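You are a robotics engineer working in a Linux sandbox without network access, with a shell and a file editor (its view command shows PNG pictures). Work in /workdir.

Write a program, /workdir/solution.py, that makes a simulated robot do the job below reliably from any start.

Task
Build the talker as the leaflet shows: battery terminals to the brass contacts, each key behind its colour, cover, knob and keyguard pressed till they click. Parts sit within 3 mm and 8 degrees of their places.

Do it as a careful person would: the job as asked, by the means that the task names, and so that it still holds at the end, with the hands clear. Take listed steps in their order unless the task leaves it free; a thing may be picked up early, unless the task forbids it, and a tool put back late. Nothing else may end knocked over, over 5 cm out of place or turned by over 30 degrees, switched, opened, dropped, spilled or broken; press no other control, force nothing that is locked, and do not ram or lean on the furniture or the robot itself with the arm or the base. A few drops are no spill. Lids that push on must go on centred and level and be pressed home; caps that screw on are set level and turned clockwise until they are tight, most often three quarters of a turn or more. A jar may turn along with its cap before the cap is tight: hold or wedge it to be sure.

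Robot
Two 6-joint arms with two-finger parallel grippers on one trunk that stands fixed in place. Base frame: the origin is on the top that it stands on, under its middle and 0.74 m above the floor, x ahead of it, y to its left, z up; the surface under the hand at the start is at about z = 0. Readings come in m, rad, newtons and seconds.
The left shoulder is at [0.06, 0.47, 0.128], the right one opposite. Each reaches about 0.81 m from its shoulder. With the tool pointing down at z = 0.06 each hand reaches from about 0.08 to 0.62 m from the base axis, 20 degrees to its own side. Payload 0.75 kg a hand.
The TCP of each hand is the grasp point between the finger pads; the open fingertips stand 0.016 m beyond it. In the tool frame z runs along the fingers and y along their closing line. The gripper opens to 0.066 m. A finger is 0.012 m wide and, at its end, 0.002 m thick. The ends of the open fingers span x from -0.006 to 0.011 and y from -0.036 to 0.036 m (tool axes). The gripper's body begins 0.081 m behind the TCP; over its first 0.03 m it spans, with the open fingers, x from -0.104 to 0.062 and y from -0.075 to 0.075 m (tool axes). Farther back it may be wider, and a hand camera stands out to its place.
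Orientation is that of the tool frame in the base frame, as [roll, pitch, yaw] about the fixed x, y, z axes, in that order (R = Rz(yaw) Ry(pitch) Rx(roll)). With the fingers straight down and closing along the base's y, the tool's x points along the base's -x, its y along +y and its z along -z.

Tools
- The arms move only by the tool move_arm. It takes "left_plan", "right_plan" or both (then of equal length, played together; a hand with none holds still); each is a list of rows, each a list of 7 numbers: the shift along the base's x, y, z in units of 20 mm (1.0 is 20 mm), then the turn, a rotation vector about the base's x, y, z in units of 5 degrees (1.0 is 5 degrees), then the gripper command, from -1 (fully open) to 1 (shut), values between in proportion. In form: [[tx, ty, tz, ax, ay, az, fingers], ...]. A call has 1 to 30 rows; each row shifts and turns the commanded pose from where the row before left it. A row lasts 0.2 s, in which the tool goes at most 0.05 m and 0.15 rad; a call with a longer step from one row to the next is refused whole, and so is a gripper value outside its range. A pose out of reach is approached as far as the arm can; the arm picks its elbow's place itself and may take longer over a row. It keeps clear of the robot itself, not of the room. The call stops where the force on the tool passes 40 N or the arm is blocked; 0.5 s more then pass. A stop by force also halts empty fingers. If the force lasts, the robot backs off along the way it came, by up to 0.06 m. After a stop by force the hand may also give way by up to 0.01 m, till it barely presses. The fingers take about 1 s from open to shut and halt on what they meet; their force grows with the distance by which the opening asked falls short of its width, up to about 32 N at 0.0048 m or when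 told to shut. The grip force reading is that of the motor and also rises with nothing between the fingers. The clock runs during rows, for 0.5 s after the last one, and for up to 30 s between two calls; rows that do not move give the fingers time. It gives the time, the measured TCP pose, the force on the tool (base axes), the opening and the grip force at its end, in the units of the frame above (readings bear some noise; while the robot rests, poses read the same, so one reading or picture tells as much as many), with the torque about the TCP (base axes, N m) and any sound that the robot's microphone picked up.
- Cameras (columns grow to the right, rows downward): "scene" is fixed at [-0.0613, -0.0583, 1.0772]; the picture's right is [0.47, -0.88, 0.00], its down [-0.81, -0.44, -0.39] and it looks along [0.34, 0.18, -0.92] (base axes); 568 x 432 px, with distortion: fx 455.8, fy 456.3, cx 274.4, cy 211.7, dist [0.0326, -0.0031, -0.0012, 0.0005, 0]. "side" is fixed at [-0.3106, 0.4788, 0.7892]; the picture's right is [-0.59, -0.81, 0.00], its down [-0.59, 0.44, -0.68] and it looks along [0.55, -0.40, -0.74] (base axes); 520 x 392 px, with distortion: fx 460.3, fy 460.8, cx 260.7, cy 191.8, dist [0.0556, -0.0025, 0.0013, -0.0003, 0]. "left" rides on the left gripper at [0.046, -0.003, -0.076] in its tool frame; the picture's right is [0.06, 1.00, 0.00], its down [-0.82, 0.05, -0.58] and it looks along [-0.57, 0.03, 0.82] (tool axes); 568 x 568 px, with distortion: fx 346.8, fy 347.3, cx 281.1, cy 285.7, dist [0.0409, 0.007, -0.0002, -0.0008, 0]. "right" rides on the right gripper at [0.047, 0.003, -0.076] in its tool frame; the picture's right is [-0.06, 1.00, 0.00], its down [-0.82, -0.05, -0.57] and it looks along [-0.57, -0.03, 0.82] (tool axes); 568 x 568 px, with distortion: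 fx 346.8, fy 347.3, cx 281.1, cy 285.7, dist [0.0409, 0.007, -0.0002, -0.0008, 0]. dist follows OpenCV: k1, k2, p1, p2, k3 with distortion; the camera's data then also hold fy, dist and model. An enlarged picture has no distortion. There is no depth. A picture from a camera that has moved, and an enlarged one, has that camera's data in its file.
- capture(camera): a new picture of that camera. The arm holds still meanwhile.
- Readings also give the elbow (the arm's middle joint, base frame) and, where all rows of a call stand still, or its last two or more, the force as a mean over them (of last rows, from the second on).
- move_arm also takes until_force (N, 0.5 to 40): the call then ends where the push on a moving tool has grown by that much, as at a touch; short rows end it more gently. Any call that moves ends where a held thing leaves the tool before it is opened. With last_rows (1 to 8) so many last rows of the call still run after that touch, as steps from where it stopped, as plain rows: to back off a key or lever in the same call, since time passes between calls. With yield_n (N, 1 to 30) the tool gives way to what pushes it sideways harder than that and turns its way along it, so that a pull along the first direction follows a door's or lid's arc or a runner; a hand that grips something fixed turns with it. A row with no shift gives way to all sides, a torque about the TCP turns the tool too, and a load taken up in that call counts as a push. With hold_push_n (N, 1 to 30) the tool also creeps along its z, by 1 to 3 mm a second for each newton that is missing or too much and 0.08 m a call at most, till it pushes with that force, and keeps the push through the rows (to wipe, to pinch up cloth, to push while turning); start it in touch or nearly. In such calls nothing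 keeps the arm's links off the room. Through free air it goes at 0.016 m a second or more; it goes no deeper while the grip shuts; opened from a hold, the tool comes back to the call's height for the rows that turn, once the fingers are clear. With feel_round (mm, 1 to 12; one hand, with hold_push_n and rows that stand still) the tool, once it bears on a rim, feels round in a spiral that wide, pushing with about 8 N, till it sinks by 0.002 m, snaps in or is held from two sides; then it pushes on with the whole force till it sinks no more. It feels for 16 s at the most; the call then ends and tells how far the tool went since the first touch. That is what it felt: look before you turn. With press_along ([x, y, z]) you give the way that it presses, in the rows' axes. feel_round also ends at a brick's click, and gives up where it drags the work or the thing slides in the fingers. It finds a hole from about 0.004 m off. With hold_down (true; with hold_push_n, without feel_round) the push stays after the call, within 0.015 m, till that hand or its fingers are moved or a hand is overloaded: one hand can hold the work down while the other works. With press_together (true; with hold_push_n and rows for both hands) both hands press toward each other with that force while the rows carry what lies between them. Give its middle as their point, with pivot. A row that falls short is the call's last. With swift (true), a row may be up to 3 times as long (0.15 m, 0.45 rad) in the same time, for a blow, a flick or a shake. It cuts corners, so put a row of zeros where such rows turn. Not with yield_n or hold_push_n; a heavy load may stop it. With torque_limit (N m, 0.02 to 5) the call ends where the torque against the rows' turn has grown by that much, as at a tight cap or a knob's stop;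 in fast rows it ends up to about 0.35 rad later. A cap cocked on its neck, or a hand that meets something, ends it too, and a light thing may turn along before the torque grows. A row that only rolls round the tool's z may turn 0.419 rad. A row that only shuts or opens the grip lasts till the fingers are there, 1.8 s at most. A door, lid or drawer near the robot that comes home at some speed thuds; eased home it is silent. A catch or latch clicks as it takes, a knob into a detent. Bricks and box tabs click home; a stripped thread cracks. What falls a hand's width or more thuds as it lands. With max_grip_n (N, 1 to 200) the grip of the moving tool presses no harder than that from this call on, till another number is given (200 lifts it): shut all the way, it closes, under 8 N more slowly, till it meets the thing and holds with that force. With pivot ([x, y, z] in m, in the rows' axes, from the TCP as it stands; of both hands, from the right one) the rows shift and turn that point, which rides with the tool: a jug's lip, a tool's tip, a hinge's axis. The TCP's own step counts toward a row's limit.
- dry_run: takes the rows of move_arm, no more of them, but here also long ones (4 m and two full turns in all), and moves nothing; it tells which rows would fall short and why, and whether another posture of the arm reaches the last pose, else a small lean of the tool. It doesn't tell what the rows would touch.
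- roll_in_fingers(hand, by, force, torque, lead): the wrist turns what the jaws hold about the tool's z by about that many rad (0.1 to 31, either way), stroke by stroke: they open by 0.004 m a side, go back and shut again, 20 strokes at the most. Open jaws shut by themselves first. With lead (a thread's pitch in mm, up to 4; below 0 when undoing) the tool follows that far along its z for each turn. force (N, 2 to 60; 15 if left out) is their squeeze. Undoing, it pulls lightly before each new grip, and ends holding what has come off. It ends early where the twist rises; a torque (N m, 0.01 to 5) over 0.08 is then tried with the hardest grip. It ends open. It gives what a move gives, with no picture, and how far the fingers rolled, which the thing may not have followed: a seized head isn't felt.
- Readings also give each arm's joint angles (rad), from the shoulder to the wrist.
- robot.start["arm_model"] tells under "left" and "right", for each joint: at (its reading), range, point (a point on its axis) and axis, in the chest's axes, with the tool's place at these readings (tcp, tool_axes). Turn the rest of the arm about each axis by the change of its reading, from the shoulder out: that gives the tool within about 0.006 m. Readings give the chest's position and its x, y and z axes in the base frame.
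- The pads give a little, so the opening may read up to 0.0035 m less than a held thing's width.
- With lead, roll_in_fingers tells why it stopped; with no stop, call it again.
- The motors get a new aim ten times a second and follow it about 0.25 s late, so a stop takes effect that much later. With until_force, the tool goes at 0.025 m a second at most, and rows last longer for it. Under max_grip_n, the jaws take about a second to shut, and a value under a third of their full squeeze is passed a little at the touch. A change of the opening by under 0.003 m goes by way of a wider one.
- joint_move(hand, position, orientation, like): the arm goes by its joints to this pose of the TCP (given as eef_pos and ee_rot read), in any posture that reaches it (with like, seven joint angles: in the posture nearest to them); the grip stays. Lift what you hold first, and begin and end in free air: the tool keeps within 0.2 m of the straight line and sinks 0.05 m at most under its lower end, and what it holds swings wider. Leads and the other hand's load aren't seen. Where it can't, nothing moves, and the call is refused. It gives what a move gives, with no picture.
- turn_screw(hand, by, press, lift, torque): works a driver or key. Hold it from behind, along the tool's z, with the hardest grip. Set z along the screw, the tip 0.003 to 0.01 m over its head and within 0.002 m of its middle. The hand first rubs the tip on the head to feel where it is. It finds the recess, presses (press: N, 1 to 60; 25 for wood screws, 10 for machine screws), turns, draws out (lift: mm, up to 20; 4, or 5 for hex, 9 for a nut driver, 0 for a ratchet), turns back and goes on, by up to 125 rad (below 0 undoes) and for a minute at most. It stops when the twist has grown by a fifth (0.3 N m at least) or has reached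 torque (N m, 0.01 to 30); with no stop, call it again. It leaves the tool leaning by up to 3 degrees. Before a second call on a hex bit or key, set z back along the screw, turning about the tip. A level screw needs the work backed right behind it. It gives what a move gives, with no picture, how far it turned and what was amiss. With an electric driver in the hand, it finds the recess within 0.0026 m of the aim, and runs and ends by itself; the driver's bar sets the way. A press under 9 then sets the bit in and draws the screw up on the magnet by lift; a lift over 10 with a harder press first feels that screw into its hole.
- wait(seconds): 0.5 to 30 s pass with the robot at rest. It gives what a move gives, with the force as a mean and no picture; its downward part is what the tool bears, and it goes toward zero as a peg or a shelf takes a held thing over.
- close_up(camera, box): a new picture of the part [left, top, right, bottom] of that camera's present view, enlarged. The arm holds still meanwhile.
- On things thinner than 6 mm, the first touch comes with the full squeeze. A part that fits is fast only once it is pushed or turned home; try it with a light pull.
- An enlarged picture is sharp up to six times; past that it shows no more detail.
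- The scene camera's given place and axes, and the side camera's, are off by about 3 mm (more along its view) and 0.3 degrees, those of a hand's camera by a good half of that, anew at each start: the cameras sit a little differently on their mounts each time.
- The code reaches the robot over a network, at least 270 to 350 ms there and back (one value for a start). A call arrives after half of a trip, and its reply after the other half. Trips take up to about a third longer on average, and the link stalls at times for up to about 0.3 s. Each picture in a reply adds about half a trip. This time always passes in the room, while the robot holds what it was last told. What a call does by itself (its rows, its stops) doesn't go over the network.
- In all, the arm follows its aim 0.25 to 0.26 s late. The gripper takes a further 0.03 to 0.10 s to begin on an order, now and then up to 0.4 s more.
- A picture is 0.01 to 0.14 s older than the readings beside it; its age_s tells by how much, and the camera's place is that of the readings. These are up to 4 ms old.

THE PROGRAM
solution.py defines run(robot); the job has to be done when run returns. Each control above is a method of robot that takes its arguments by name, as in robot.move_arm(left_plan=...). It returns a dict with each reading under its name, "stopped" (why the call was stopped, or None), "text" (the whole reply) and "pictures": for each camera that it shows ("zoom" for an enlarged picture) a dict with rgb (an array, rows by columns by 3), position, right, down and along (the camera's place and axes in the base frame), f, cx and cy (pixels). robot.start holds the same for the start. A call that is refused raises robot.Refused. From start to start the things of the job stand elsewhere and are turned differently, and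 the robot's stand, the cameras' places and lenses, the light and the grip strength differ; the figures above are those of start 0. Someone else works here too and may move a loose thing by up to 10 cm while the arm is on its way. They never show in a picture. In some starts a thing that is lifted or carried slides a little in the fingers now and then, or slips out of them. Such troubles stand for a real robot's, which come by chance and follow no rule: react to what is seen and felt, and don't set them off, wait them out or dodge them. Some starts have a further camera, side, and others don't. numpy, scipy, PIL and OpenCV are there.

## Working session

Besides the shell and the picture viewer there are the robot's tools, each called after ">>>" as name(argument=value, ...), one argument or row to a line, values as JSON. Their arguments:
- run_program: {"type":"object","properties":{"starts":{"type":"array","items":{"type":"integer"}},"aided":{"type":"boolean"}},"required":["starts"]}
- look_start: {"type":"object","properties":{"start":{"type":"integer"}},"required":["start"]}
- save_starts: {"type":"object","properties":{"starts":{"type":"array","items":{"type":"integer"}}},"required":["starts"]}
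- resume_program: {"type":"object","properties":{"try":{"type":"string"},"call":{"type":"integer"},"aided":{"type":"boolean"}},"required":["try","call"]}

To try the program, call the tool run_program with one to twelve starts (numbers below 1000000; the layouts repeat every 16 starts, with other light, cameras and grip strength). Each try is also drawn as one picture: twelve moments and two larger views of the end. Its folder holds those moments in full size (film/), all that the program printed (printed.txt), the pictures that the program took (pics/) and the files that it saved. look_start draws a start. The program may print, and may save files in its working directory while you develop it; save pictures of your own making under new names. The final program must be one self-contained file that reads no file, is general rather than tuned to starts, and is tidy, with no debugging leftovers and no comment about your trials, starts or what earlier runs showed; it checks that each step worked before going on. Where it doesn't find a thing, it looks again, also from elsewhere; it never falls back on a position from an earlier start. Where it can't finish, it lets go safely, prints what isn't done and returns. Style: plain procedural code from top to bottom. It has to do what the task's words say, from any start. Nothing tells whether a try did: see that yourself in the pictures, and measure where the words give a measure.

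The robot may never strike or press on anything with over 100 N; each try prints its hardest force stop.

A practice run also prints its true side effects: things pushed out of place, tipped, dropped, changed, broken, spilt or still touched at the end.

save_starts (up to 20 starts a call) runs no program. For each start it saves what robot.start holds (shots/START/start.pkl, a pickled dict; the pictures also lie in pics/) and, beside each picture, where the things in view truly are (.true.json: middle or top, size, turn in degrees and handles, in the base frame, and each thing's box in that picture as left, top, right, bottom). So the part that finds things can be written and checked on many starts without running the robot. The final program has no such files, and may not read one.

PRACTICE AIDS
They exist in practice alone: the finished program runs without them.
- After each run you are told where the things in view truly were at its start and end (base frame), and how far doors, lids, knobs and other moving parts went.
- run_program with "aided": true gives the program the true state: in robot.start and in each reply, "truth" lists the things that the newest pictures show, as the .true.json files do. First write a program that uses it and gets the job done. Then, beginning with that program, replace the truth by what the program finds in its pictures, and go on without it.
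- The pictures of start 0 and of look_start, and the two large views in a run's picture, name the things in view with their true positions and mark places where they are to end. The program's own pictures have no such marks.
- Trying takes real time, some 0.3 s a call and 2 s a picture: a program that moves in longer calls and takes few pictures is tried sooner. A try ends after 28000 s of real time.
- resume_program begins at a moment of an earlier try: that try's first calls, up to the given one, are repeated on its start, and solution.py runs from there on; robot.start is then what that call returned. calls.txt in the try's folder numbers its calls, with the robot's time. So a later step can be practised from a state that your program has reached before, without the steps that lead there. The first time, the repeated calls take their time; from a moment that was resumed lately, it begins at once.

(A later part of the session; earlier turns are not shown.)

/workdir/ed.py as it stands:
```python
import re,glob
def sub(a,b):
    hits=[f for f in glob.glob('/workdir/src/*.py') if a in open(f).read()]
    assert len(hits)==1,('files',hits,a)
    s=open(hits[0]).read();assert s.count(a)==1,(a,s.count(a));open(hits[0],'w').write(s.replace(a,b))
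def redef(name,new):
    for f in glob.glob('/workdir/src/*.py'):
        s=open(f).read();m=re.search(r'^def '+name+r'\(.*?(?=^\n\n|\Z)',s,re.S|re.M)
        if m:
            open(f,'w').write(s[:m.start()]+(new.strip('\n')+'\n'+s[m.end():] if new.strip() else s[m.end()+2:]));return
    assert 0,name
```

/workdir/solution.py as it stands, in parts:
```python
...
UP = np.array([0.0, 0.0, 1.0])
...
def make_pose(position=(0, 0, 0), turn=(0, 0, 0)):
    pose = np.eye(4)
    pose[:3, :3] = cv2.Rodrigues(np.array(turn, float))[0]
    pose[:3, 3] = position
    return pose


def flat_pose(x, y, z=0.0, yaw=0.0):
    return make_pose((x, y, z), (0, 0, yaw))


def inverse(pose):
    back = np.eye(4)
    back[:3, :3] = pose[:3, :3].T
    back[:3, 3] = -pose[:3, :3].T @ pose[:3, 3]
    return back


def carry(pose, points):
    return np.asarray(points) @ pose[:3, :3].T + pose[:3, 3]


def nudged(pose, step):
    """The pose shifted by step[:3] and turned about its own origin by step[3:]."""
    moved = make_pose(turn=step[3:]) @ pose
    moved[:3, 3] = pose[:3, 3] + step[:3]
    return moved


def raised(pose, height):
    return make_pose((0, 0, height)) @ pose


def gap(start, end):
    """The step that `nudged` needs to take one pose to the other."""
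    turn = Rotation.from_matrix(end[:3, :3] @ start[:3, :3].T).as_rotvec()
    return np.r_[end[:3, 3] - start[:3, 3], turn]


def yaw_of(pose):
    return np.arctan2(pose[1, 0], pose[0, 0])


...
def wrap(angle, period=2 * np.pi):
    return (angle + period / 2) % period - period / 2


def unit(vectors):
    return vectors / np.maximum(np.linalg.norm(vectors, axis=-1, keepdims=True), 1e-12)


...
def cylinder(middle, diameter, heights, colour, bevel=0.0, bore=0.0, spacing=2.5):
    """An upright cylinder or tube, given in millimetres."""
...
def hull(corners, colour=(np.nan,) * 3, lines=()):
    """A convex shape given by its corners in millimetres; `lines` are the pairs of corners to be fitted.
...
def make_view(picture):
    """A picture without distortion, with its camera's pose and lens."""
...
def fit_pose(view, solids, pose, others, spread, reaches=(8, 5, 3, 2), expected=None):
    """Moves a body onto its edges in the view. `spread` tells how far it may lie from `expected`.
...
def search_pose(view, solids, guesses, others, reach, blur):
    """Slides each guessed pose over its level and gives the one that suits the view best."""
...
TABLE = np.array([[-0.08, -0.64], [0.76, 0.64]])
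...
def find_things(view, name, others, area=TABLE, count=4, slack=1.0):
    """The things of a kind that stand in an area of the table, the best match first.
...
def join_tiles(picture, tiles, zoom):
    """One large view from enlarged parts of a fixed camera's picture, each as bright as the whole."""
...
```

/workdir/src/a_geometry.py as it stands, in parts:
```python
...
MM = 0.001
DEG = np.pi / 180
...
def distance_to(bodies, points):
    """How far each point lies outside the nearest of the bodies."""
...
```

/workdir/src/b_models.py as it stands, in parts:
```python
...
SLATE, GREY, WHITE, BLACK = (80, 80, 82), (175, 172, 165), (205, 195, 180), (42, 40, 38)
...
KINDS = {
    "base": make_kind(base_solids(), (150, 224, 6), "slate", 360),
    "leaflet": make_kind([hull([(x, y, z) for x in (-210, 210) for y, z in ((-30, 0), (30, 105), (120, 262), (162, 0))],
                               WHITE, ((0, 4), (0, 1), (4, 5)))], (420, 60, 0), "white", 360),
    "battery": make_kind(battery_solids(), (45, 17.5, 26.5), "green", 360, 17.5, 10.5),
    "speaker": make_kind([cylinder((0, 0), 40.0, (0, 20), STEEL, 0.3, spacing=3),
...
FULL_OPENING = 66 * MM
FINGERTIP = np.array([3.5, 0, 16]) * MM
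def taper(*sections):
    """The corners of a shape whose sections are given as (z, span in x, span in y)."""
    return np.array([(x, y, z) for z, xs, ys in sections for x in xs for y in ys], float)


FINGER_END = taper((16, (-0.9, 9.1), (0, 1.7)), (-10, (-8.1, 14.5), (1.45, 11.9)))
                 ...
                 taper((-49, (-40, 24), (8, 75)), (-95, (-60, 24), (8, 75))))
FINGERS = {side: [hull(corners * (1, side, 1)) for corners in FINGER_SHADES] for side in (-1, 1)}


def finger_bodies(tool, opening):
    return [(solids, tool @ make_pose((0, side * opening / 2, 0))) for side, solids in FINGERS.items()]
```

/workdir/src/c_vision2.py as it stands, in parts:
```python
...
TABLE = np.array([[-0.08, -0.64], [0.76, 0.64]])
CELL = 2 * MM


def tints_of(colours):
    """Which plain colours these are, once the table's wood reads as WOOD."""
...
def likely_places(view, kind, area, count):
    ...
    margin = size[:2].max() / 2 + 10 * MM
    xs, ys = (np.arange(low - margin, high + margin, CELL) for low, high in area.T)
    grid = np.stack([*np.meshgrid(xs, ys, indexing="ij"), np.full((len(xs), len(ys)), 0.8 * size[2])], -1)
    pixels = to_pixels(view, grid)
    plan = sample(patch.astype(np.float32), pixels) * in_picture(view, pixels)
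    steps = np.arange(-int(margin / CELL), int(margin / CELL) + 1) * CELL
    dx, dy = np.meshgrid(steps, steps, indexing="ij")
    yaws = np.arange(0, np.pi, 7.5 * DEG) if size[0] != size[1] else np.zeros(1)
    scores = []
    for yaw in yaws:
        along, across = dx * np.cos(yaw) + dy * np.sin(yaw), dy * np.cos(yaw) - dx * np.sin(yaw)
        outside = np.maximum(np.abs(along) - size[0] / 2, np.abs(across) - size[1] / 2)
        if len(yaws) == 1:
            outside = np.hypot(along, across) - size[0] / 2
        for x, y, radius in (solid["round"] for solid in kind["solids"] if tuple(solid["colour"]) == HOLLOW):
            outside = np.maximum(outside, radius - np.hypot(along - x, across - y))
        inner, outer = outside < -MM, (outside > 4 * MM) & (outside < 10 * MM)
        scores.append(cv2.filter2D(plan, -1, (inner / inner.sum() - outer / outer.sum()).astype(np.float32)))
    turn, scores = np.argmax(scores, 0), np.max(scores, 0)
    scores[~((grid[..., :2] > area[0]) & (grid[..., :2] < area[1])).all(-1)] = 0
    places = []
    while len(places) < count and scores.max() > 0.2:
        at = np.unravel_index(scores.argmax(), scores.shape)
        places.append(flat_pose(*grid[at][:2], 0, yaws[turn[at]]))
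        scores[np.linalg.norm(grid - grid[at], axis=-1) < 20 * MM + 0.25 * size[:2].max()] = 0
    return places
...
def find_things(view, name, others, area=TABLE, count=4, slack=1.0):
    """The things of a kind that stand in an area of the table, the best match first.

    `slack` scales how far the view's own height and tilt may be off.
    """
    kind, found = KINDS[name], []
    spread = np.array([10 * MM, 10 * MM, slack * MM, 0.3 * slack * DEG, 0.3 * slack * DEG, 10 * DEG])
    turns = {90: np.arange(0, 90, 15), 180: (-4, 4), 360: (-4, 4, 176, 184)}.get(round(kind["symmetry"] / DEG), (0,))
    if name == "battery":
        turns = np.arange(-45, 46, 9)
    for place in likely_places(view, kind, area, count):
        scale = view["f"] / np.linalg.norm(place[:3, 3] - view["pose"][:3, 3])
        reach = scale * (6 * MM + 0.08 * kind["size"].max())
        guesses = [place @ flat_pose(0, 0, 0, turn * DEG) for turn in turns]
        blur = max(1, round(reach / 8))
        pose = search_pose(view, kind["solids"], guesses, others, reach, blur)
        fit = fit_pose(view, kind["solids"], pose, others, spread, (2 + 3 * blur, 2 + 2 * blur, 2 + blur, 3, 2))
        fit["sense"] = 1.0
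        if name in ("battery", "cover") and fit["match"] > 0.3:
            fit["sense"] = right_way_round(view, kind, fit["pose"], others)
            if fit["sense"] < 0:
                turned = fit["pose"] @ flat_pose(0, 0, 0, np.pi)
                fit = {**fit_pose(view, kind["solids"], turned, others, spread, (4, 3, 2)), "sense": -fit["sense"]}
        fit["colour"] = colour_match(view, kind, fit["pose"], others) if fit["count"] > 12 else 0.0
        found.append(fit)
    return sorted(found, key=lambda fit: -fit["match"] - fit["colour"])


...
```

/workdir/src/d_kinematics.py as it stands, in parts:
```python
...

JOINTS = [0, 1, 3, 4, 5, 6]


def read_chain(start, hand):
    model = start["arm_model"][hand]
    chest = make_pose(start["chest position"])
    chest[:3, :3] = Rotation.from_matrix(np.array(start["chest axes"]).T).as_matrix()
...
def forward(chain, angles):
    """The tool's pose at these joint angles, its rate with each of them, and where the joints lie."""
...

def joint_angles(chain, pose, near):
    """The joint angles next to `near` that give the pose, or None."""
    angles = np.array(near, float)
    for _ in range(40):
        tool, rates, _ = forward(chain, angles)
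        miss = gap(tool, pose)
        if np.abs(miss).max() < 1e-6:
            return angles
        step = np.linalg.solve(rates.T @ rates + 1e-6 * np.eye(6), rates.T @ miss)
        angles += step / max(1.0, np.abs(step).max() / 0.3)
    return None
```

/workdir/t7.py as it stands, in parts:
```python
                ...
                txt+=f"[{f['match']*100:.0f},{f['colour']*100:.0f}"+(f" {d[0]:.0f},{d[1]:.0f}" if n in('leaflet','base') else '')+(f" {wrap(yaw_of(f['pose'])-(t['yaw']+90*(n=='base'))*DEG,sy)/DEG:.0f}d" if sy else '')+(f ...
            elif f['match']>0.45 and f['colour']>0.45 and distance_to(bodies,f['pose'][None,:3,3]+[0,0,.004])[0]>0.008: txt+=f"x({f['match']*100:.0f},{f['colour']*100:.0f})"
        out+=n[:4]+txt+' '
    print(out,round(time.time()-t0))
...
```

View /workdir/pics/m.png

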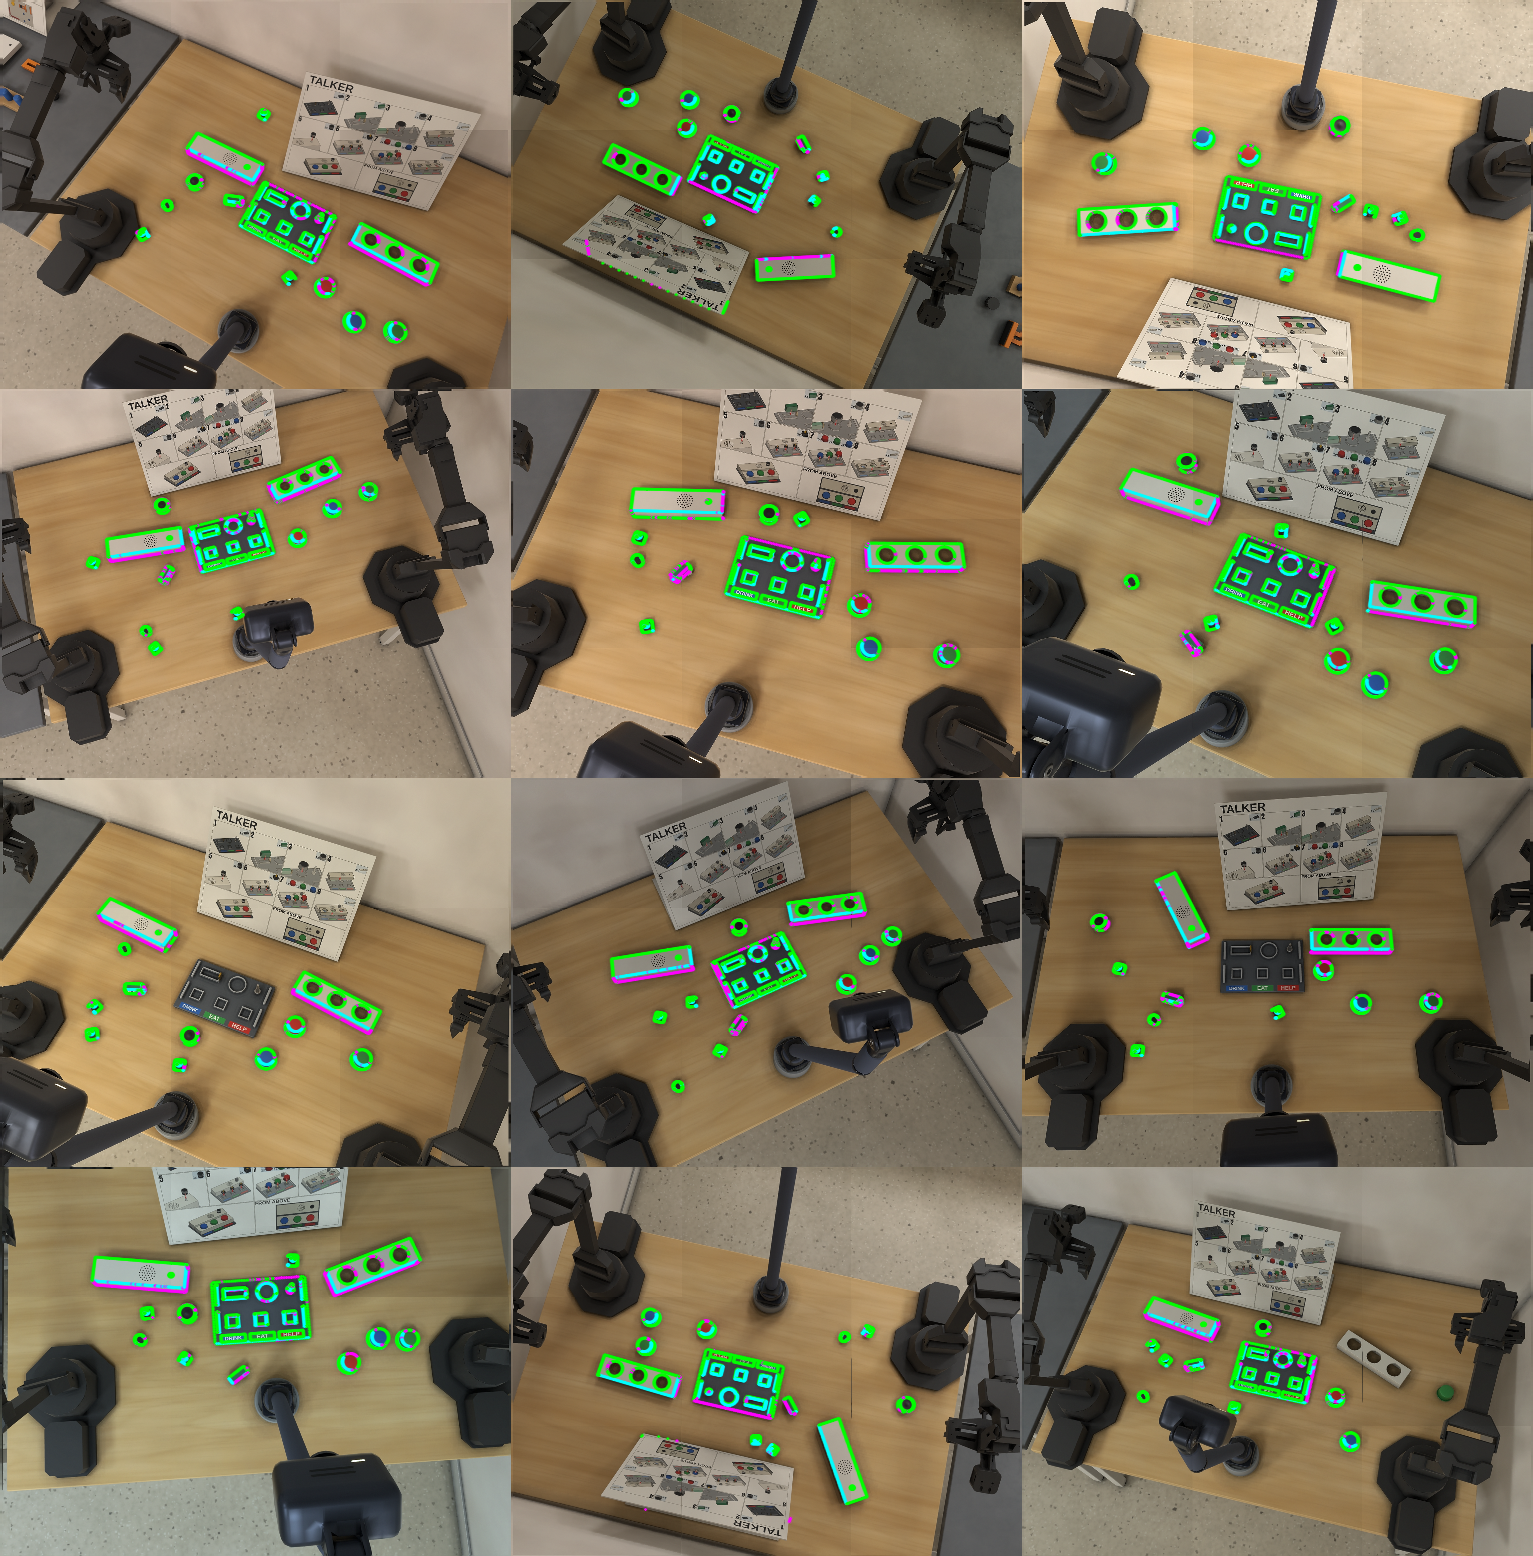

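```bash
cd /workdir && python3 - <<'E'
from ed import *
sub('''    scores = []
    for yaw in yaws:''','''    if kind is KINDS["leaflet"]:
        yaws = np.arange(-135, -44, 3) * DEG
    scores = []
    for yaw in yaws:''')
sub('''        scores.append(cv2.filter2D(''','''        if kind is KINDS["leaflet"]:
            outer = outer * (across < 0) * np.where(np.abs(along) > size[0] / 2, 5, 1)
        scores.append(cv2.filter2D(''')
sub('''    turns = {90: np.arange(0, 90, 15), 180: (-4, 4), 360: (-4, 4, 176, 184)}.get(round(kind["symmetry"] / DEG), (0,))
    if name == "battery":
        turns = np.arange(-45, 46, 9)
''','')
sub('for turn in turns]','for turn in SEARCH_TURNS.get(name, (0,))]')
sub('CELL = 2 * MM\n','''CELL = 2 * MM
SEARCH_TURNS = {"base": (-4, 4, 176, 184), "leaflet": (-2, 0, 2), "battery": range(0, 360, 10),
                "cover": (-4, 4, 176, 184), "switch": range(0, 90, 15), "keyguard": (-4, 4)}
''')
sub('for y, z in ((-30, 0), (30, 105), (120, 262), (162, 0))','for y, z in ((-30, 0), (29, 105), (120, 262), (162, 0))')
s=open('t7.py').read()
s=s.replace("out+=n[:4]+txt+' '","out+=(n[:4]+txt+' ')*(n in ('leaflet','battery'))").replace("x({f['match']*100:.0f},{f['colour']*100:.0f})","x({f['match']*100:.0f},{f['colour']*100:.0f} {d[0]:.0f},{d[1]:.0f})")
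open('t7.py','w').write(s)
E
python3 t7.py 0 1 2 4 5 7 8 9 10 11 13 14
```

```text
==0 leaf[100,77 -3,-5 -0d] batt[92,95 1d s0.39]  14
==1 leaf[100,76 -1,8 -0d]x(48,99 237,421)x(46,90 237,-253) batt[98,97 180d s0.09]  16
==2 leaf[100,80 -2,-1 -0d] batt[88,96 -0d s0.68]  18
==4 leafx(90,98 -934,-1000)x(100,84 -934,-1000) batt[93,97 -0d s0.26]  15
==5 leaf[100,79 -5,-5 -1d]x(60,94 212,-411) batt[88,96 -0d s0.46]  11
==7 leaf[67,78 1,4 0d] batt[65,86 -3d s0.77]  11
==8 leafx(62,82 -934,-1000) batt[91,95 0d s0.55]  8
==9 leafx(76,99 222,400)[95,76 6,2 -1d]x(66,83 219,-368) batt[89,98 0d s0.21]  11
==10 leaf[67,83 5,5 0d] batt[92,99 1d s0.41]  8
==11 leaf[67,83 7,-4 -1d] batt[91,97 -1d s0.13]  11
==13 leaf[100,79 -2,1 0d] batt[91,94 179d s0.07]  10
==14 leaf[98,82 12,-8 0d]x(57,97 244,465) batt[87,96 1d s0.52]  11
```

```bash
cd /workdir && python3 - <<'E'
from ed import *
sub('''def yaw_of(pose):''','''def lever(offset):
    """Turns a step about one point into the same step about a point at this offset from it."""
    rates = np.eye(6)
    rates[:3, 3:] = np.cross(np.eye(3), offset).T
    return rates


def yaw_of(pose):''')
sub('''def finger_bodies(tool, opening):''','''FINGER_POINTS = np.concatenate([taper((z, (-1 - 0.3 * (16 - z), 4, 9 + 0.2 * (16 - z)), (0, 2 + 0.4 * (16 - z))))
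                                for z in (16, 8, 0, -10, -22, -35, -50)]) * MM
BODY_POINTS = taper((-70, (62,), (-15, 15)), (-75, (-30, 0, 30), (-85, -40, 40, 85)), (-110, (-30, 30, 75), (-40, 40)),
                    (-110, (-30, 30), (-85, 85)), (-81, (-104, -70), (-20, 20)), (-120, (-130,), (-25, 25)),
                    (-170, (-45, 45), (-45, 45)), (-235, (-40, 40), (-40, 40))) * MM


def gripper_points(tool, opening):
    """Points on the outside of the fingers, and on that of the gripper's body."""
    finger = FINGER_POINTS + (0, opening / 2, 0)
    return carry(tool, np.r_[finger, finger * (1, -1, 1)]), carry(tool, BODY_POINTS)


def pointing_down(yaw, pitch=0.0):
    """The tool's turn with its camera facing along `yaw`; a negative pitch swings the fingers that way."""
    return flat_pose(0, 0, 0, yaw) @ make_pose(turn=(0, np.pi + pitch, 0))


def finger_bodies(tool, opening):''')
s=open('src/b_models.py').read().replace('for side in (-1, 1)}\n\n\nFINGER_POINTS','for side in (-1, 1)}\nFINGER_POINTS');open('src/b_models.py','w').write(s)
redef('joint_angles','''
def true_tool(chain, angles, errors):
    """Where the tool truly is, and its rates with the joint angles and with the arm's errors."""
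    tool, rates, points = forward(chain, angles)
    sag = rates[:, 1:5] * rates[2, 1:5]
    error_rates = np.c_[np.kron(np.eye(2), tool[:3, :3]), rates, lever(tool[:3, 3] - points[0]), sag]
    return nudged(tool, error_rates @ errors), rates, error_rates


def joint_angles(chain, pose, near, errors):
    """The joint angles next to `near` that bring the tool to the pose, or None."""
    angles = np.array(near, float)
    for _ in range(25):
        tool, rates, _ = true_tool(chain, angles, errors)
        miss = gap(tool, pose)
        if np.abs(miss).max() < 2e-5:
            return angles
        step = np.linalg.solve(rates.T @ rates + 1e-6 * np.eye(6), rates.T @ miss)
        angles += step / max(1.0, np.abs(step).max() / 0.5)
    return None


def posture_for(arm, pose):
    """The joint angles, elbow up and well within their ranges, that bring the tool to the pose, or None."""
    chain = arm["chain"]
    wrist = carry(pose, arm["wrist"]) - arm["shoulder"]
    if np.linalg.norm(wrist) > arm["length"] or np.linalg.norm(wrist[:2]) < 0.1:
        return None
    bearing = np.arctan2(wrist[1], wrist[0])
    roll = wrap(bearing - np.arctan2(-pose[0, 1], pose[1, 1]))
    angles = joint_angles(chain, pose, [bearing, 0.3, 1.4, 0, 1.45, roll], arm["errors"])
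    if angles is None:
        return None
    angles[5] = wrap(angles[5])
    within = (angles > chain["range"][:, 0] + 0.12) & (angles < chain["range"][:, 1] - 0.12)
    return angles if within.all() and angles[2] > LEAST_BEND and angles[4] > 0.4 else None
''')
sub('JOINTS = [0, 1, 3, 4, 5, 6]\n','''JOINTS = [0, 1, 3, 4, 5, 6]
LEAST_BEND = 0.5
# How far an arm may differ from its readings: at the tool, in the joints, at its foot and by sagging.
ERROR_SPREAD = np.r_[[2 * MM] * 3, [DEG] * 3, [2.2 * DEG] * 6, 7 * MM, 7 * MM, 2 * MM, [0.15 * DEG] * 3, [0.03] * 4]
ERROR_DRIFT = np.r_[[0.4 * MM] * 3, [0.12 * DEG] * 3, np.zeros(16)]
''')
E
echo -e "\n" >> src/d_kinematics.py
cat > src/e_motion.py <<'E'
# ---------------------------------------------------------------- moving
# `job` holds the robot, its arms and the things. All moves are steps from where an arm stands.

CARRY_HEIGHT = 85 * MM
# A joint that turns round stays put till its command has crossed its friction: twice PLAY at least.
PLAY = np.array([0.11, 0.9, 0.3, 0.1, 0.15, 0.15]) * DEG
FINEST = np.array([0.025, 0.06, 0.05, 0.08, 0.06, 0.1]) * DEG
STIFFNESS = np.array([80.0, 80.0, 80.0, 20.0, 20.0, 20.0])


def read_pose(reply, hand):
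    return make_pose(reply[f"{hand}_eef_pos"], Rotation.from_euler("xyz", reply[f"{hand}_ee_rot"]).as_rotvec())


def make_arm(start, hand):
    chain = read_chain(start, hand)
    shoulder, elbow, wrist = chain["points"][[1, 2, 4]]
    mount = inverse(read_pose(start, hand)) @ make_view(start["pictures"][hand])["pose"]
    arm = {"hand": hand, "chain": chain, "shoulder": shoulder, "wrist": carry(inverse(chain["tool"]), wrist),
           "length": np.linalg.norm(elbow - shoulder) + np.linalg.norm(wrist - elbow),
           "given mount": mount, "mount": mount, "errors": np.zeros(len(ERROR_SPREAD)),
           "doubt": np.diag(ERROR_SPREAD ** 2), "angles": chain["at"], "strain": np.zeros(6),
           "opening": start[f"{hand}_gripper_width"], "asked opening": FULL_OPENING, "held": None, "hold": None}
    note_reading(arm, read_pose(start, hand), chain["at"])
    return arm


def locate_tool(arm):
    arm["tool"] = true_tool(arm["chain"], arm["angles"], arm["errors"])[0]
    if arm["held"]:
        arm["held"]["pose"] = arm["tool"] @ arm["hold"]


def note_reading(arm, reading, near):
    angles = joint_angles(arm["chain"], reading, near, np.zeros(len(ERROR_SPREAD)))
    angles = near if angles is None else angles
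    arm["doubt"] = arm["doubt"] + np.diag(ERROR_DRIFT ** 2) * np.abs(angles - arm["angles"]).max()
    arm["angles"] = angles
    locate_tool(arm)


def play(job, arm, course, still=2, **options):
    """Takes an arm through a course of joint angles. Tells whether it got to the end."""
    hand, before = arm["hand"], arm["angles"]
    poses = [forward(arm["chain"], angles)[0] for angles in [before, *course]]
    steps = [gap(a, b) / np.repeat([20 * MM, 5 * DEG], 3) for a, b in zip(poses, poses[1:])]
    fingers = float(np.clip(1 - 2 * arm["asked opening"] / FULL_OPENING, -1, 1))
    rows = [[*map(float, step), fingers] for step in steps + [np.zeros(6)] * still]
    for first in range(0, len(rows), 30):
        reply = job["robot"].move_arm(**{f"{hand}_plan": rows[first:first + 30]}, **options)
        job["clicks"] += reply["text"].lower().count("click")
        if reply["stopped"]:
            break
    note_reading(arm, read_pose(reply, hand), np.array(reply[f"{hand}_joint angles"])[JOINTS])
    arm["opening"], arm["force"] = reply[f"{hand}_gripper_width"], np.array(reply[f"{hand}_wrist_force"])
    if len(course):
        last = course[-1] - [before, *course][-min(5, len(course) + 1)]
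        strain = np.where(np.abs(last) > 3 * PLAY, np.sign(last) * PLAY, arm["strain"] + course[-1] - arm["angles"])
        arm["strain"] = np.clip(strain, -PLAY, PLAY)
    return not reply["stopped"]


def set_opening(job, arm, opening):
    arm["asked opening"] = opening
    play(job, arm, [], still=5)


def creep(job, arm, goal):
    """One short straight move to the goal, with the extra that it takes to get each joint going."""
    miss = gap(arm["tool"], goal)
    count = int(max(np.sqrt(np.linalg.norm(miss[:3]) / (1.2 * MM)), np.linalg.norm(miss[3:]) / 0.05)) + 1
    course = [arm["angles"]]
    for share in np.arange(1, count + 1) / count:
        course.append(joint_angles(arm["chain"], nudged(arm["tool"], miss * share), course[-1], arm["errors"]))
        if course[-1] is None:
            raise RuntimeError(f"the {arm['hand']} hand cannot reach")
    wanted = course[-1] - arm["angles"]
    extra = np.where(np.abs(wanted) > FINEST, np.sign(wanted) * PLAY - arm["strain"], -wanted)
    return play(job, arm, [angles + extra for angles in course[1:]])


def come_to(job, arm, goal, within, calls=12):
    """Eases the tool down onto a pose in free air, till it is that near to it sideways."""
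    for _ in range(calls):
        miss = gap(arm["tool"], goal)
        aside = np.linalg.norm(miss[:2]) > within or np.linalg.norm(miss[3:]) > 0.3 * DEG + 6 * within
        if not aside and abs(miss[2]) < MM + within:
            return True
        creep(job, arm, raised(goal, max(-0.3 * miss[2] - 0.5 * MM, 0)))
    return False


def lowest_point(arm, tool):
    points = [carry(tool, FINGERTIP)] + ([(tool @ arm["hold"])[:3, 3]] if arm["held"] else [])
    return min(point[2] for point in points)


def rise(job, arm, height=CARRY_HEIGHT):
    """Lifts the fingertips, or what they hold, straight up to that height."""
    goal = raised(arm["tool"], height - lowest_point(arm, arm["tool"]))
    for _ in range(8):
        if goal[2, 3] - arm["tool"][2, 3] < 6 * MM:
            return
        creep(job, arm, goal)


def bodies_of(job, *but):
    """The things on the table as (solids, pose), without those given."""
    return [(KINDS[thing["name"]]["solids"], thing["pose"]) for thing in job["things"]
            if not any(thing is other for other in but)]


def room_along(job, arm, course):
    """The least distance that forearm, gripper and load keep from everything along a course."""
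    points, sizes = [], []
    for angles in course:
        tool, joints = true_tool(arm["chain"], angles, arm["errors"])[0], forward(arm["chain"], angles)[2]
        outside = list(gripper_points(tool, max(arm["opening"], arm["asked opening"])))
        if arm["held"]:
            outside.append(carry(tool @ arm["hold"], KINDS[arm["held"]["name"]]["solids"][0]["edges"][::9, :3]))
        points += outside + [np.linspace(joints[2], joints[4], 8)]
        sizes += [0] * sum(map(len, outside)) + [40 * MM] * 8
    return (distance_to(bodies_of(job, arm["held"]) + job["robot bodies"], np.concatenate(points)) - sizes).min()


def swing_course(arm, end, inward, upward):
    """Joint angles for a swing round the shoulder, drawn in and lifted by so much on the way; or None."""
    chain, start, shoulder = arm["chain"], arm["angles"], arm["shoulder"]
    places = [forward(chain, angles)[0][:3, 3] - shoulder for angles in (start, end)]
    radii = [np.linalg.norm(place[:2]) for place in places]
    way = np.linalg.norm(places[1] - places[0]) + 0.3 * max(radii) * abs(end[0] - start[0]) + 2 * (abs(inward) + upward)
    turn = abs(end[0] - start[0] - end[5] + start[5]) + np.abs(end - start)[1:5].max() / 2
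    count = int(max(way / 0.026, turn / 0.085, np.abs(end - start).max() / 0.12)) + 3
    course = []
    for time in np.arange(1, count + 1) / count:
        share = time * time * (3 - 2 * time)
        angles = start + share * (end - start)
        pose, bulge = forward(chain, angles)[0], np.sin(np.pi * time) ** 2
        radius = radii[0] + share * (radii[1] - radii[0]) - bulge * inward
        pose[:2, 3] = shoulder[:2] + radius * unit(pose[:2, 3] - shoulder[:2])
        pose[2, 3] = shoulder[2] + places[0][2] + share * (places[1][2] - places[0][2]) + bulge * upward
        course.append(joint_angles(chain, pose, angles, np.zeros(len(ERROR_SPREAD))))
    return None if any(angles is None for angles in course) else course


def travel(job, arm, goal):
    """Lifts the hand clear and swings it to a pose above the things."""
    rise(job, arm)
    end, best, best_room = posture_for(arm, goal), None, 0.0
    if end is None:
        raise RuntimeError(f"the {arm['hand']} hand cannot reach")
    enough = min(25 * MM, room_along(job, arm, [arm["angles"], end]) - 3 * MM)
    for inward, upward in ((0, 0), (0, 0.03), (0.06, 0), (-0.06, 0), (0.12, 0.03), (0.2, 0.03), (0.1, 0.15)):
        course = swing_course(arm, end, inward, upward)
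        room = room_along(job, arm, course) if course else -1.0
        if room > best_room:
            best, best_room = course, room
        if best and best_room >= enough:
            break
    if best is None:
        raise RuntimeError(f"the {arm['hand']} hand finds no free way")
    ways = np.diff([arm["angles"], *best], axis=0)
    strains = [arm["strain"]]
    for way in ways:
        strains.append(np.clip(strains[-1] + 3 * way, -PLAY, PLAY))
    arrived = play(job, arm, list(np.array(best) + strains[1:] - strains[0]), still=3)
    arm["strain"] = strains[-1]
    return arrived


def park(job, arm):
    """Takes an arm out of the other one's way and out of the fixed cameras' view."""
    side = np.sign(arm["shoulder"][1])
    goal = make_pose(arm["shoulder"] + (0.24, 0.02 * side, 0.15)) @ pointing_down(0)
    for _ in range(3):
        if np.linalg.norm(gap(arm["tool"], goal)[:3]) > 50 * MM:
            travel(job, arm, goal)


def call_up(job, arm):
    """Makes room for an arm by parking the other one."""
    for other in job["arms"]:
        if other is not arm:
            park(job, other)


E
cat > src/f_looking.py <<'E'
# ---------------------------------------------------------------- looking with the hands' cameras

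LOOSE = np.array([8 * MM, 8 * MM, 0.2 * MM, 0.1 * DEG, 0.1 * DEG, 8 * DEG])
SETTLED = np.array([0.2 * MM, 0.2 * MM, 0.2 * MM, 0.05 * DEG, 0.05 * DEG, 0.05 * DEG])
# The way from a hand's camera to the middle of the part of its view that the fingers leave free.
GAZE = np.array([-np.sin(16 * DEG), 0, np.cos(16 * DEG)])


def look(job, arm):
    view = make_view(job["robot"].capture(camera=arm["hand"])["pictures"][arm["hand"]])
    note_reading(arm, view["pose"] @ inverse(arm["given mount"]), arm["angles"])
    view["pose"] = arm["tool"] @ arm["mount"]
    return view


def in_the_way(job, arm, thing):
    """What may hide a thing from an arm's camera, or lie behind it."""
    near = [body for body in bodies_of(job, thing) if np.linalg.norm(body[1][:3, 3] - thing["pose"][:3, 3]) < 0.3]
    return near + finger_bodies(arm["tool"], arm["opening"])


def measure_mount(arm, views):
    """Finds how the camera truly sits on the gripper, from where it sees the fingers."""
    ends = [hull((FINGER_END + (0, arm["opening"] / 2 / MM, 0)) * (1, side, 1), BLACK, ((0, 2), (2, 3), (3, 7), (0, 4)))
            for side in (-1, 1)]
    spread = [2.5 * MM] * 3 + [0.2 * DEG] * 3
    fits = [fit_pose({**view, "pose": arm["given mount"]}, ends, np.eye(4), [], spread, (20, 12, 8, 5, 3, 2))
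            for view in views]
    best = max(fits, key=lambda fit: fit["match"])
    if best["match"] > 0.5:
        arm["mount"] = inverse(best["pose"]) @ arm["given mount"]
    return best


def sight(job, arm, view, thing, freedom, least=0.55):
    """Finds a resting thing near its place in a hand's view, and corrects both its pose and the arm's errors.

    `freedom` is how far the thing may lie from where it was thought to be.
    """
    kind, pose, others = KINDS[thing["name"]], thing["pose"], in_the_way(job, arm, thing)
    rates = -lever(pose[:3, 3] - arm["tool"][:3, 3]) @ true_tool(arm["chain"], arm["angles"], arm["errors"])[2]
    ray = np.r_[pose[:3, 3] - view["pose"][:3, 3], 0, 0, 0]
    flaw = 0.4 * MM / kind["size"][:2].min()
    blur = np.diag([0.15 * MM] * 3 + [flaw] * 2 + [0.05 * DEG]) ** 2 + np.outer(ray, ray) * flaw ** 2
    spread = rates @ arm["doubt"] @ rates.T + np.diag(freedom ** 2) + blur
    reach = min(2.5 * np.sqrt(max(spread[0, 0], spread[1, 1])) * view["f"] / np.linalg.norm(ray), 56)
    start, reaches = pose, (12, 8, 5, 3, 2)
    if reach > 12:
        turns = (-8, -4, 0, 4, 8) if kind["symmetry"] else (0,)
        guesses = [pose @ flat_pose(0, 0, 0, turn * DEG) for turn in turns]
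        start, reaches = search_pose(view, kind["solids"], guesses, others, reach, 4), (16, *reaches)
    fit = fit_pose(view, kind["solids"], start, others, spread, reaches, pose)
    job["fit"] = fit
    if fit["match"] < least or fit["count"] < 25:
        return False
    weight = np.linalg.inv(spread)
    miss, gain = gap(pose, fit["pose"]), arm["doubt"] @ rates.T @ weight
    arm["errors"] = arm["errors"] + gain @ miss
    arm["doubt"] = arm["doubt"] - gain @ (spread - fit["variance"]) @ gain.T
    thing["pose"] = nudged(pose, freedom ** 2 * (weight @ miss) * (1, 1, freedom[2] > MM, 0, 0, 1))
    locate_tool(arm)
    view["pose"] = arm["tool"] @ arm["mount"]
    return True


def sight_held(job, arm, view):
    """Measures how the held part sits between the fingers."""
    thing, axes = arm["held"], np.kron(np.eye(2), arm["tool"][:3, :3])
    spread = axes @ np.diag([3 * MM, 0.7 * MM, 2 * MM, 0.5 * DEG, 2 * DEG, 0.7 * DEG]) ** 2 @ axes.T
    fit = fit_pose(view, KINDS[thing["name"]]["solids"], thing["pose"], in_the_way(job, arm, thing), spread,
                   (16, 12, 8, 5, 3, 2))
    job["fit"] = fit
    if fit["match"] < 0.5 or fit["count"] < 20:
        return False
    arm["hold"] = inverse(arm["tool"]) @ fit["pose"]
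    locate_tool(arm)
    return True


def viewing_pose(job, arm, point, yaw, pitch, distance):
    """The tool's pose from which its camera looks at a point, or None where there is no such pose."""
    tool = pointing_down(yaw, pitch)
    tool[:3, 3] = point - carry(tool, arm["mount"][:3, 3] + distance * GAZE)
    angles = posture_for(arm, tool)
    free = angles is not None and room_along(job, arm, [angles]) > 35 * MM
    return tool if free and lowest_point(arm, tool) > 70 * MM else None


def bearing_of(arm, point):
    return np.arctan2(point[1] - arm["shoulder"][1], point[0] - arm["shoulder"][0])


def calibrate(job, arm):
    """Learns how an arm differs from its readings by looking at the base in several postures."""
    call_up(job, arm)
    middle, seen = job["base"]["pose"][:3, 3], 0
    for turn, pitch, distance in ((0, -18, 0.3), (0, -40, 0.38), (-60, -10, 0.24), (60, -10, 0.24), (0, -5, 0.2),
                                  (-25, -25, 0.3), (25, -25, 0.3), (-90, 0, 0.22)):
        pose = viewing_pose(job, arm, middle, bearing_of(arm, middle) + turn * DEG, pitch * DEG, distance)
        if pose is not None and seen < 5:
            travel(job, arm, pose)
            seen += sight(job, arm, look(job, arm), job["base"], SETTLED)
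    if seen < 2:
        raise RuntimeError(f"the {arm['hand']} hand's camera does not make out the base")


# ---------------------------------------------------------------- surveying the table

WANTED = {"base": 1, "leaflet": 1, "blue key": 1, "green key": 1, "red key": 1, "keyguard": 1, "cover": 1,
          "speaker": 1, "switch": 3, "knob": 1, "battery": 1}


def named(job, name):
    return [thing for thing in job["things"] if thing["name"] == name]


def missing(job):
    return [name for name, count in WANTED.items() if len(named(job, name)) < count]


def fixed_view(job, camera, zoom=3):
    picture = job["robot"].start["pictures"][camera]
    rows, columns = (np.linspace(0, size, zoom + 1).astype(int).tolist() for size in np.shape(picture["rgb"])[:2])
    tiles = [job["robot"].close_up(camera=camera, box=[left, top, right, bottom])["pictures"]["zoom"]
             for top, bottom in zip(rows, rows[1:]) for left, right in zip(columns, columns[1:])]
    return join_tiles(picture, tiles, zoom)


def collect(job, view, hiding=(), slack=1.0):
    """Adds the missing things that a view shows."""
    for name in missing(job):
        area = TABLE
        if name == "leaflet" and named(job, "base"):
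            area = named(job, "base")[0]["pose"][:2, 3] + np.array([[0.05, -0.25], [0.38, 0.25]])
        standing = bodies_of(job) + job["robot bodies"]
        for fit in find_things(view, name, standing + list(hiding), area, 9 if KINDS[name]["tint"] == "black" else 4, slack):
            free = distance_to(bodies_of(job) + job["robot bodies"], fit["pose"][None, :3, 3] + 4 * MM * UP)[0] > 6 * MM
            likely = fit["match"] > 0.6 and fit["colour"] > 0.45 and fit["match"] + fit["colour"] > 1.38
            if free and likely and name in missing(job):
                pose = flat_pose(*fit["pose"][:2, 3], 0, yaw_of(fit["pose"]))
                job["things"].append({"name": name, "pose": pose, "sense": fit["sense"], "fitted": False})


def make_job(robot):
    arms = [make_arm(robot.start, hand) for hand in ("left", "right")]
    post = [cylinder((0, 0), 92, (0, 35), BLACK), cylinder((0, 0), 44, (0, 700), BLACK)]
    foot = [cylinder((0, 0), 205, (0, 12), BLACK), cylinder((0, 0), 115, (0, 170), BLACK)]
    bodies = [(post, np.eye(4))] + [(foot, flat_pose(*arm["shoulder"][:2])) for arm in arms]
    return {"robot": robot, "arms": arms, "robot bodies": bodies, "things": [], "base": None, "clicks": 0}


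E
cat > dev.py <<'E'


# ---- development hooks
import pickle, time as _time, traceback
np.set_printoptions(precision=1, suppress=True, linewidth=200, floatmode='fixed')
VIEWS = []
_LOGF = []
_T0 = _time.time()
def LOG(*a):
    if not _LOGF: _LOGF.append(open('log.txt', 'w'))
    print(*a, file=_LOGF[0], flush=True)
def show(g): return np.r_[g[:3] * 1000, g[3:] / DEG]
class _Spy:
    def __init__(self, r): self.r, self.n, self.start, self.Refused, self.last, self.truth = r, 0, r.start, r.Refused, None, None
    def __getattr__(self, k):
        f = getattr(self.r, k)
        def g(**kw):
            out = f(**kw); self.n += 1; self.last = out
            if out.get('truth'): self.truth = out['truth']
            extra = [l for l in out['text'].split('\n') if not l.startswith(('left_', 'right_', 'time_s', 'chest', 'left joints', 'right joints', 'taken'))]
            if (extra and k != 'dry_run') or out.get('stopped'): LOG('   !!', self.n, k, out.get('stopped'), extra)
            return out
        return g
def _wrap(name, after):
    f = globals().get(name)
    if f is None: return
    def g(*a, **k):
        pre = after(None, None, *a, **k); out = f(*a, **k); after(pre or True, out, *a, **k); return out
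    globals()[name] = g
def _creep(pre, out, job, arm, goal, *a, **k):
    if pre is None: return [show(gap(arm['tool'], goal))[2]]
    LOG('   creep', job['robot'].n, f'dz {pre[0]:.1f} z {arm["tool"][2,3]*1000:.1f} miss', show(gap(arm['tool'], goal)), 'F', arm['force'])
def _travel(pre, out, job, arm, goal, *a, **k):
    if pre: LOG(' travel', job['robot'].n, arm['hand'], goal[:3, 3] * 1000, 'miss', show(gap(arm['tool'], goal)), 'q', arm['angles'], f't {_time.time()-_T0:.0f}')
def _record(job, arm, view, thing, mode, before, ok):
    f = job.get('fit')
    if 'id' not in view:
        view['id'] = job['robot'].n; view['u8'] = np.clip(view['image'] + .5, 0, 255).astype(np.uint8)
    VIEWS.append(dict(id=view['id'], image=view['u8'], f=view['f'], centre=view['centre'], pose=view['pose'], name=thing['name'], mode=mode, ok=ok, match=f['match'],
        fit=view['pose'] @ inverse(before) @ f['pose'], thing=thing['pose'], tool=arm['tool'], opening=arm['opening'], hand=arm['hand'], angles=arm['angles'],
        others=[(t['name'], t['pose']) for t in job['things'] if t is not thing], truth=job['robot'].truth))
    return f
def _sight(pre, out, job, arm, view, thing, *a, **k):
    if pre is None: return arm['tool'], thing['pose'], view['pose']
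    f = _record(job, arm, view, thing, 'rest', pre[2], out)
    LOG('  sight', view['id'], thing['name'], out, f"m {f['match']:.2f} n {f['count']}", 'tool', show(gap(pre[0], arm['tool'])), 'thing', show(gap(pre[1], thing['pose']))[[0, 1, 2, 5]], 'rest', show(gap(thing['pose'], VIEWS[-1]['fit'])))
def _held(pre, out, job, arm, view, *a, **k):
    if pre is None: return arm['hold'], view['pose']
    f = _record(job, arm, view, arm['held'], 'held', pre[1], out)
    LOG('  held', view['id'], arm['held']['name'], out, f"m {f['match']:.2f} n {f['count']}", show(gap(pre[0], inverse(arm['tool']) @ f['pose'])), f"open {arm['opening']*1000:.1f}")
for _n, _f in (('creep', _creep), ('travel', _travel), ('sight', _sight), ('sight_held', _held)): _wrap(_n, _f)
_run = run
def run(robot):
    try: _run(_Spy(robot))
    except Exception: LOG(traceback.format_exc()); print(traceback.format_exc()[-600:])
    pickle.dump(VIEWS, open('views.pkl', 'wb'))
E
cat > exp7.py <<'E'
def run(robot):
    job = make_job(robot)
    for arm in job["arms"][::-1]:
        park(job, arm)
        f = measure_mount(arm, [make_view(robot.start["pictures"][arm["hand"]]), look(job, arm)])
        LOG('mount', f['match'], show(gap(np.eye(4), f['pose'])))
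    collect(job, fixed_view(job, "scene"))
    LOG('missing', missing(job))
    job["base"] = named(job, "base")[0]
    for arm in job["arms"][::-1]:
        calibrate(job, arm)
        for thing in job["things"][2:]:
            p = thing["pose"][:3, 3]
            if (p[1] > 0) != (arm["hand"] == "left"): continue
            for turn, pitch, d in ((0, 0, 0.19), (70, -20, 0.2), (-70, 0, 0.18)):
                pose = viewing_pose(job, arm, p, bearing_of(arm, p) + turn * DEG, pitch * DEG, d)
                if pose is None: continue
                travel(job, arm, pose)
                H = true_tool(arm["chain"], arm["angles"], arm["errors"])[2]
                LOG('sd', show(np.sqrt(np.diag(H @ arm["doubt"] @ H.T))))
                sight(job, arm, look(job, arm), thing, LOOSE)
E
cat src/*.py exp7.py dev.py > solution.py; python3 -c "import solution"
```

```text
(no output)
```

>>> run_program(
  starts=[3],
  aided=true,
)

```text
start 3: the program ran to its end; ended at 309 s after 105 calls; force stops 0; side effects: none; picture: runs/011_start3/film.png
truly, at the start (base frame, m): block battery middle [0.14, 0.18, 0.013], turned -99.0 degrees; small speaker middle [0.138, 0.064, 0.01], turned -37.0 degrees; key switch middle [0.248, 0.278, 0.013], turned -62.0 degrees; blue key middle [0.144, -0.218, 0.013], turned -59.0 degrees; key switch middle [0.265, 0.209, 0.013], turned -18.0 degrees; green key middle [0.204, -0.336, 0.013], turned -69.0 degrees; key switch middle [0.194, 0.128, 0.013], turned -104.0 degrees; red key middle [0.284, -0.183, 0.013], turned -157.0 degrees; speaker cover middle [0.397, 0.326, 0.017], turned -96.0 degrees; volume knob middle [0.29, 0.336, 0.01], turned 135.0 degrees; keyguard middle [0.385, -0.263, 0.014],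 turned -95.0 degrees; talker base middle [0.317, 0.02, 0.028], turned -90.0 degrees; leaflet middle [0.587, -0.043, 0.133], turned -95.0 degrees
truly, at the end (base frame, m): block battery middle [0.14, 0.18, 0.013], turned -99.0 degrees; small speaker middle [0.138, 0.064, 0.01], turned -37.0 degrees; key switch middle [0.248, 0.278, 0.013], turned -62.0 degrees; blue key middle [0.144, -0.218, 0.013], turned -59.0 degrees; key switch middle [0.265, 0.209, 0.013], turned -18.0 degrees; green key middle [0.204, -0.336, 0.013], turned -69.0 degrees; key switch middle [0.194, 0.128, 0.013], turned -104.0 degrees; red key middle [0.284, -0.183, 0.013], turned -157.0 degrees; speaker cover middle [0.397, 0.326, 0.017], turned -96.0 degrees; volume knob middle [0.29, 0.336, 0.01], turned 135.0 degrees; keyguard middle [0.385, -0.263, 0.014], turned -95.0 degrees; talker base middle [0.317, 0.02, 0.028], turned -90.0 degrees
```

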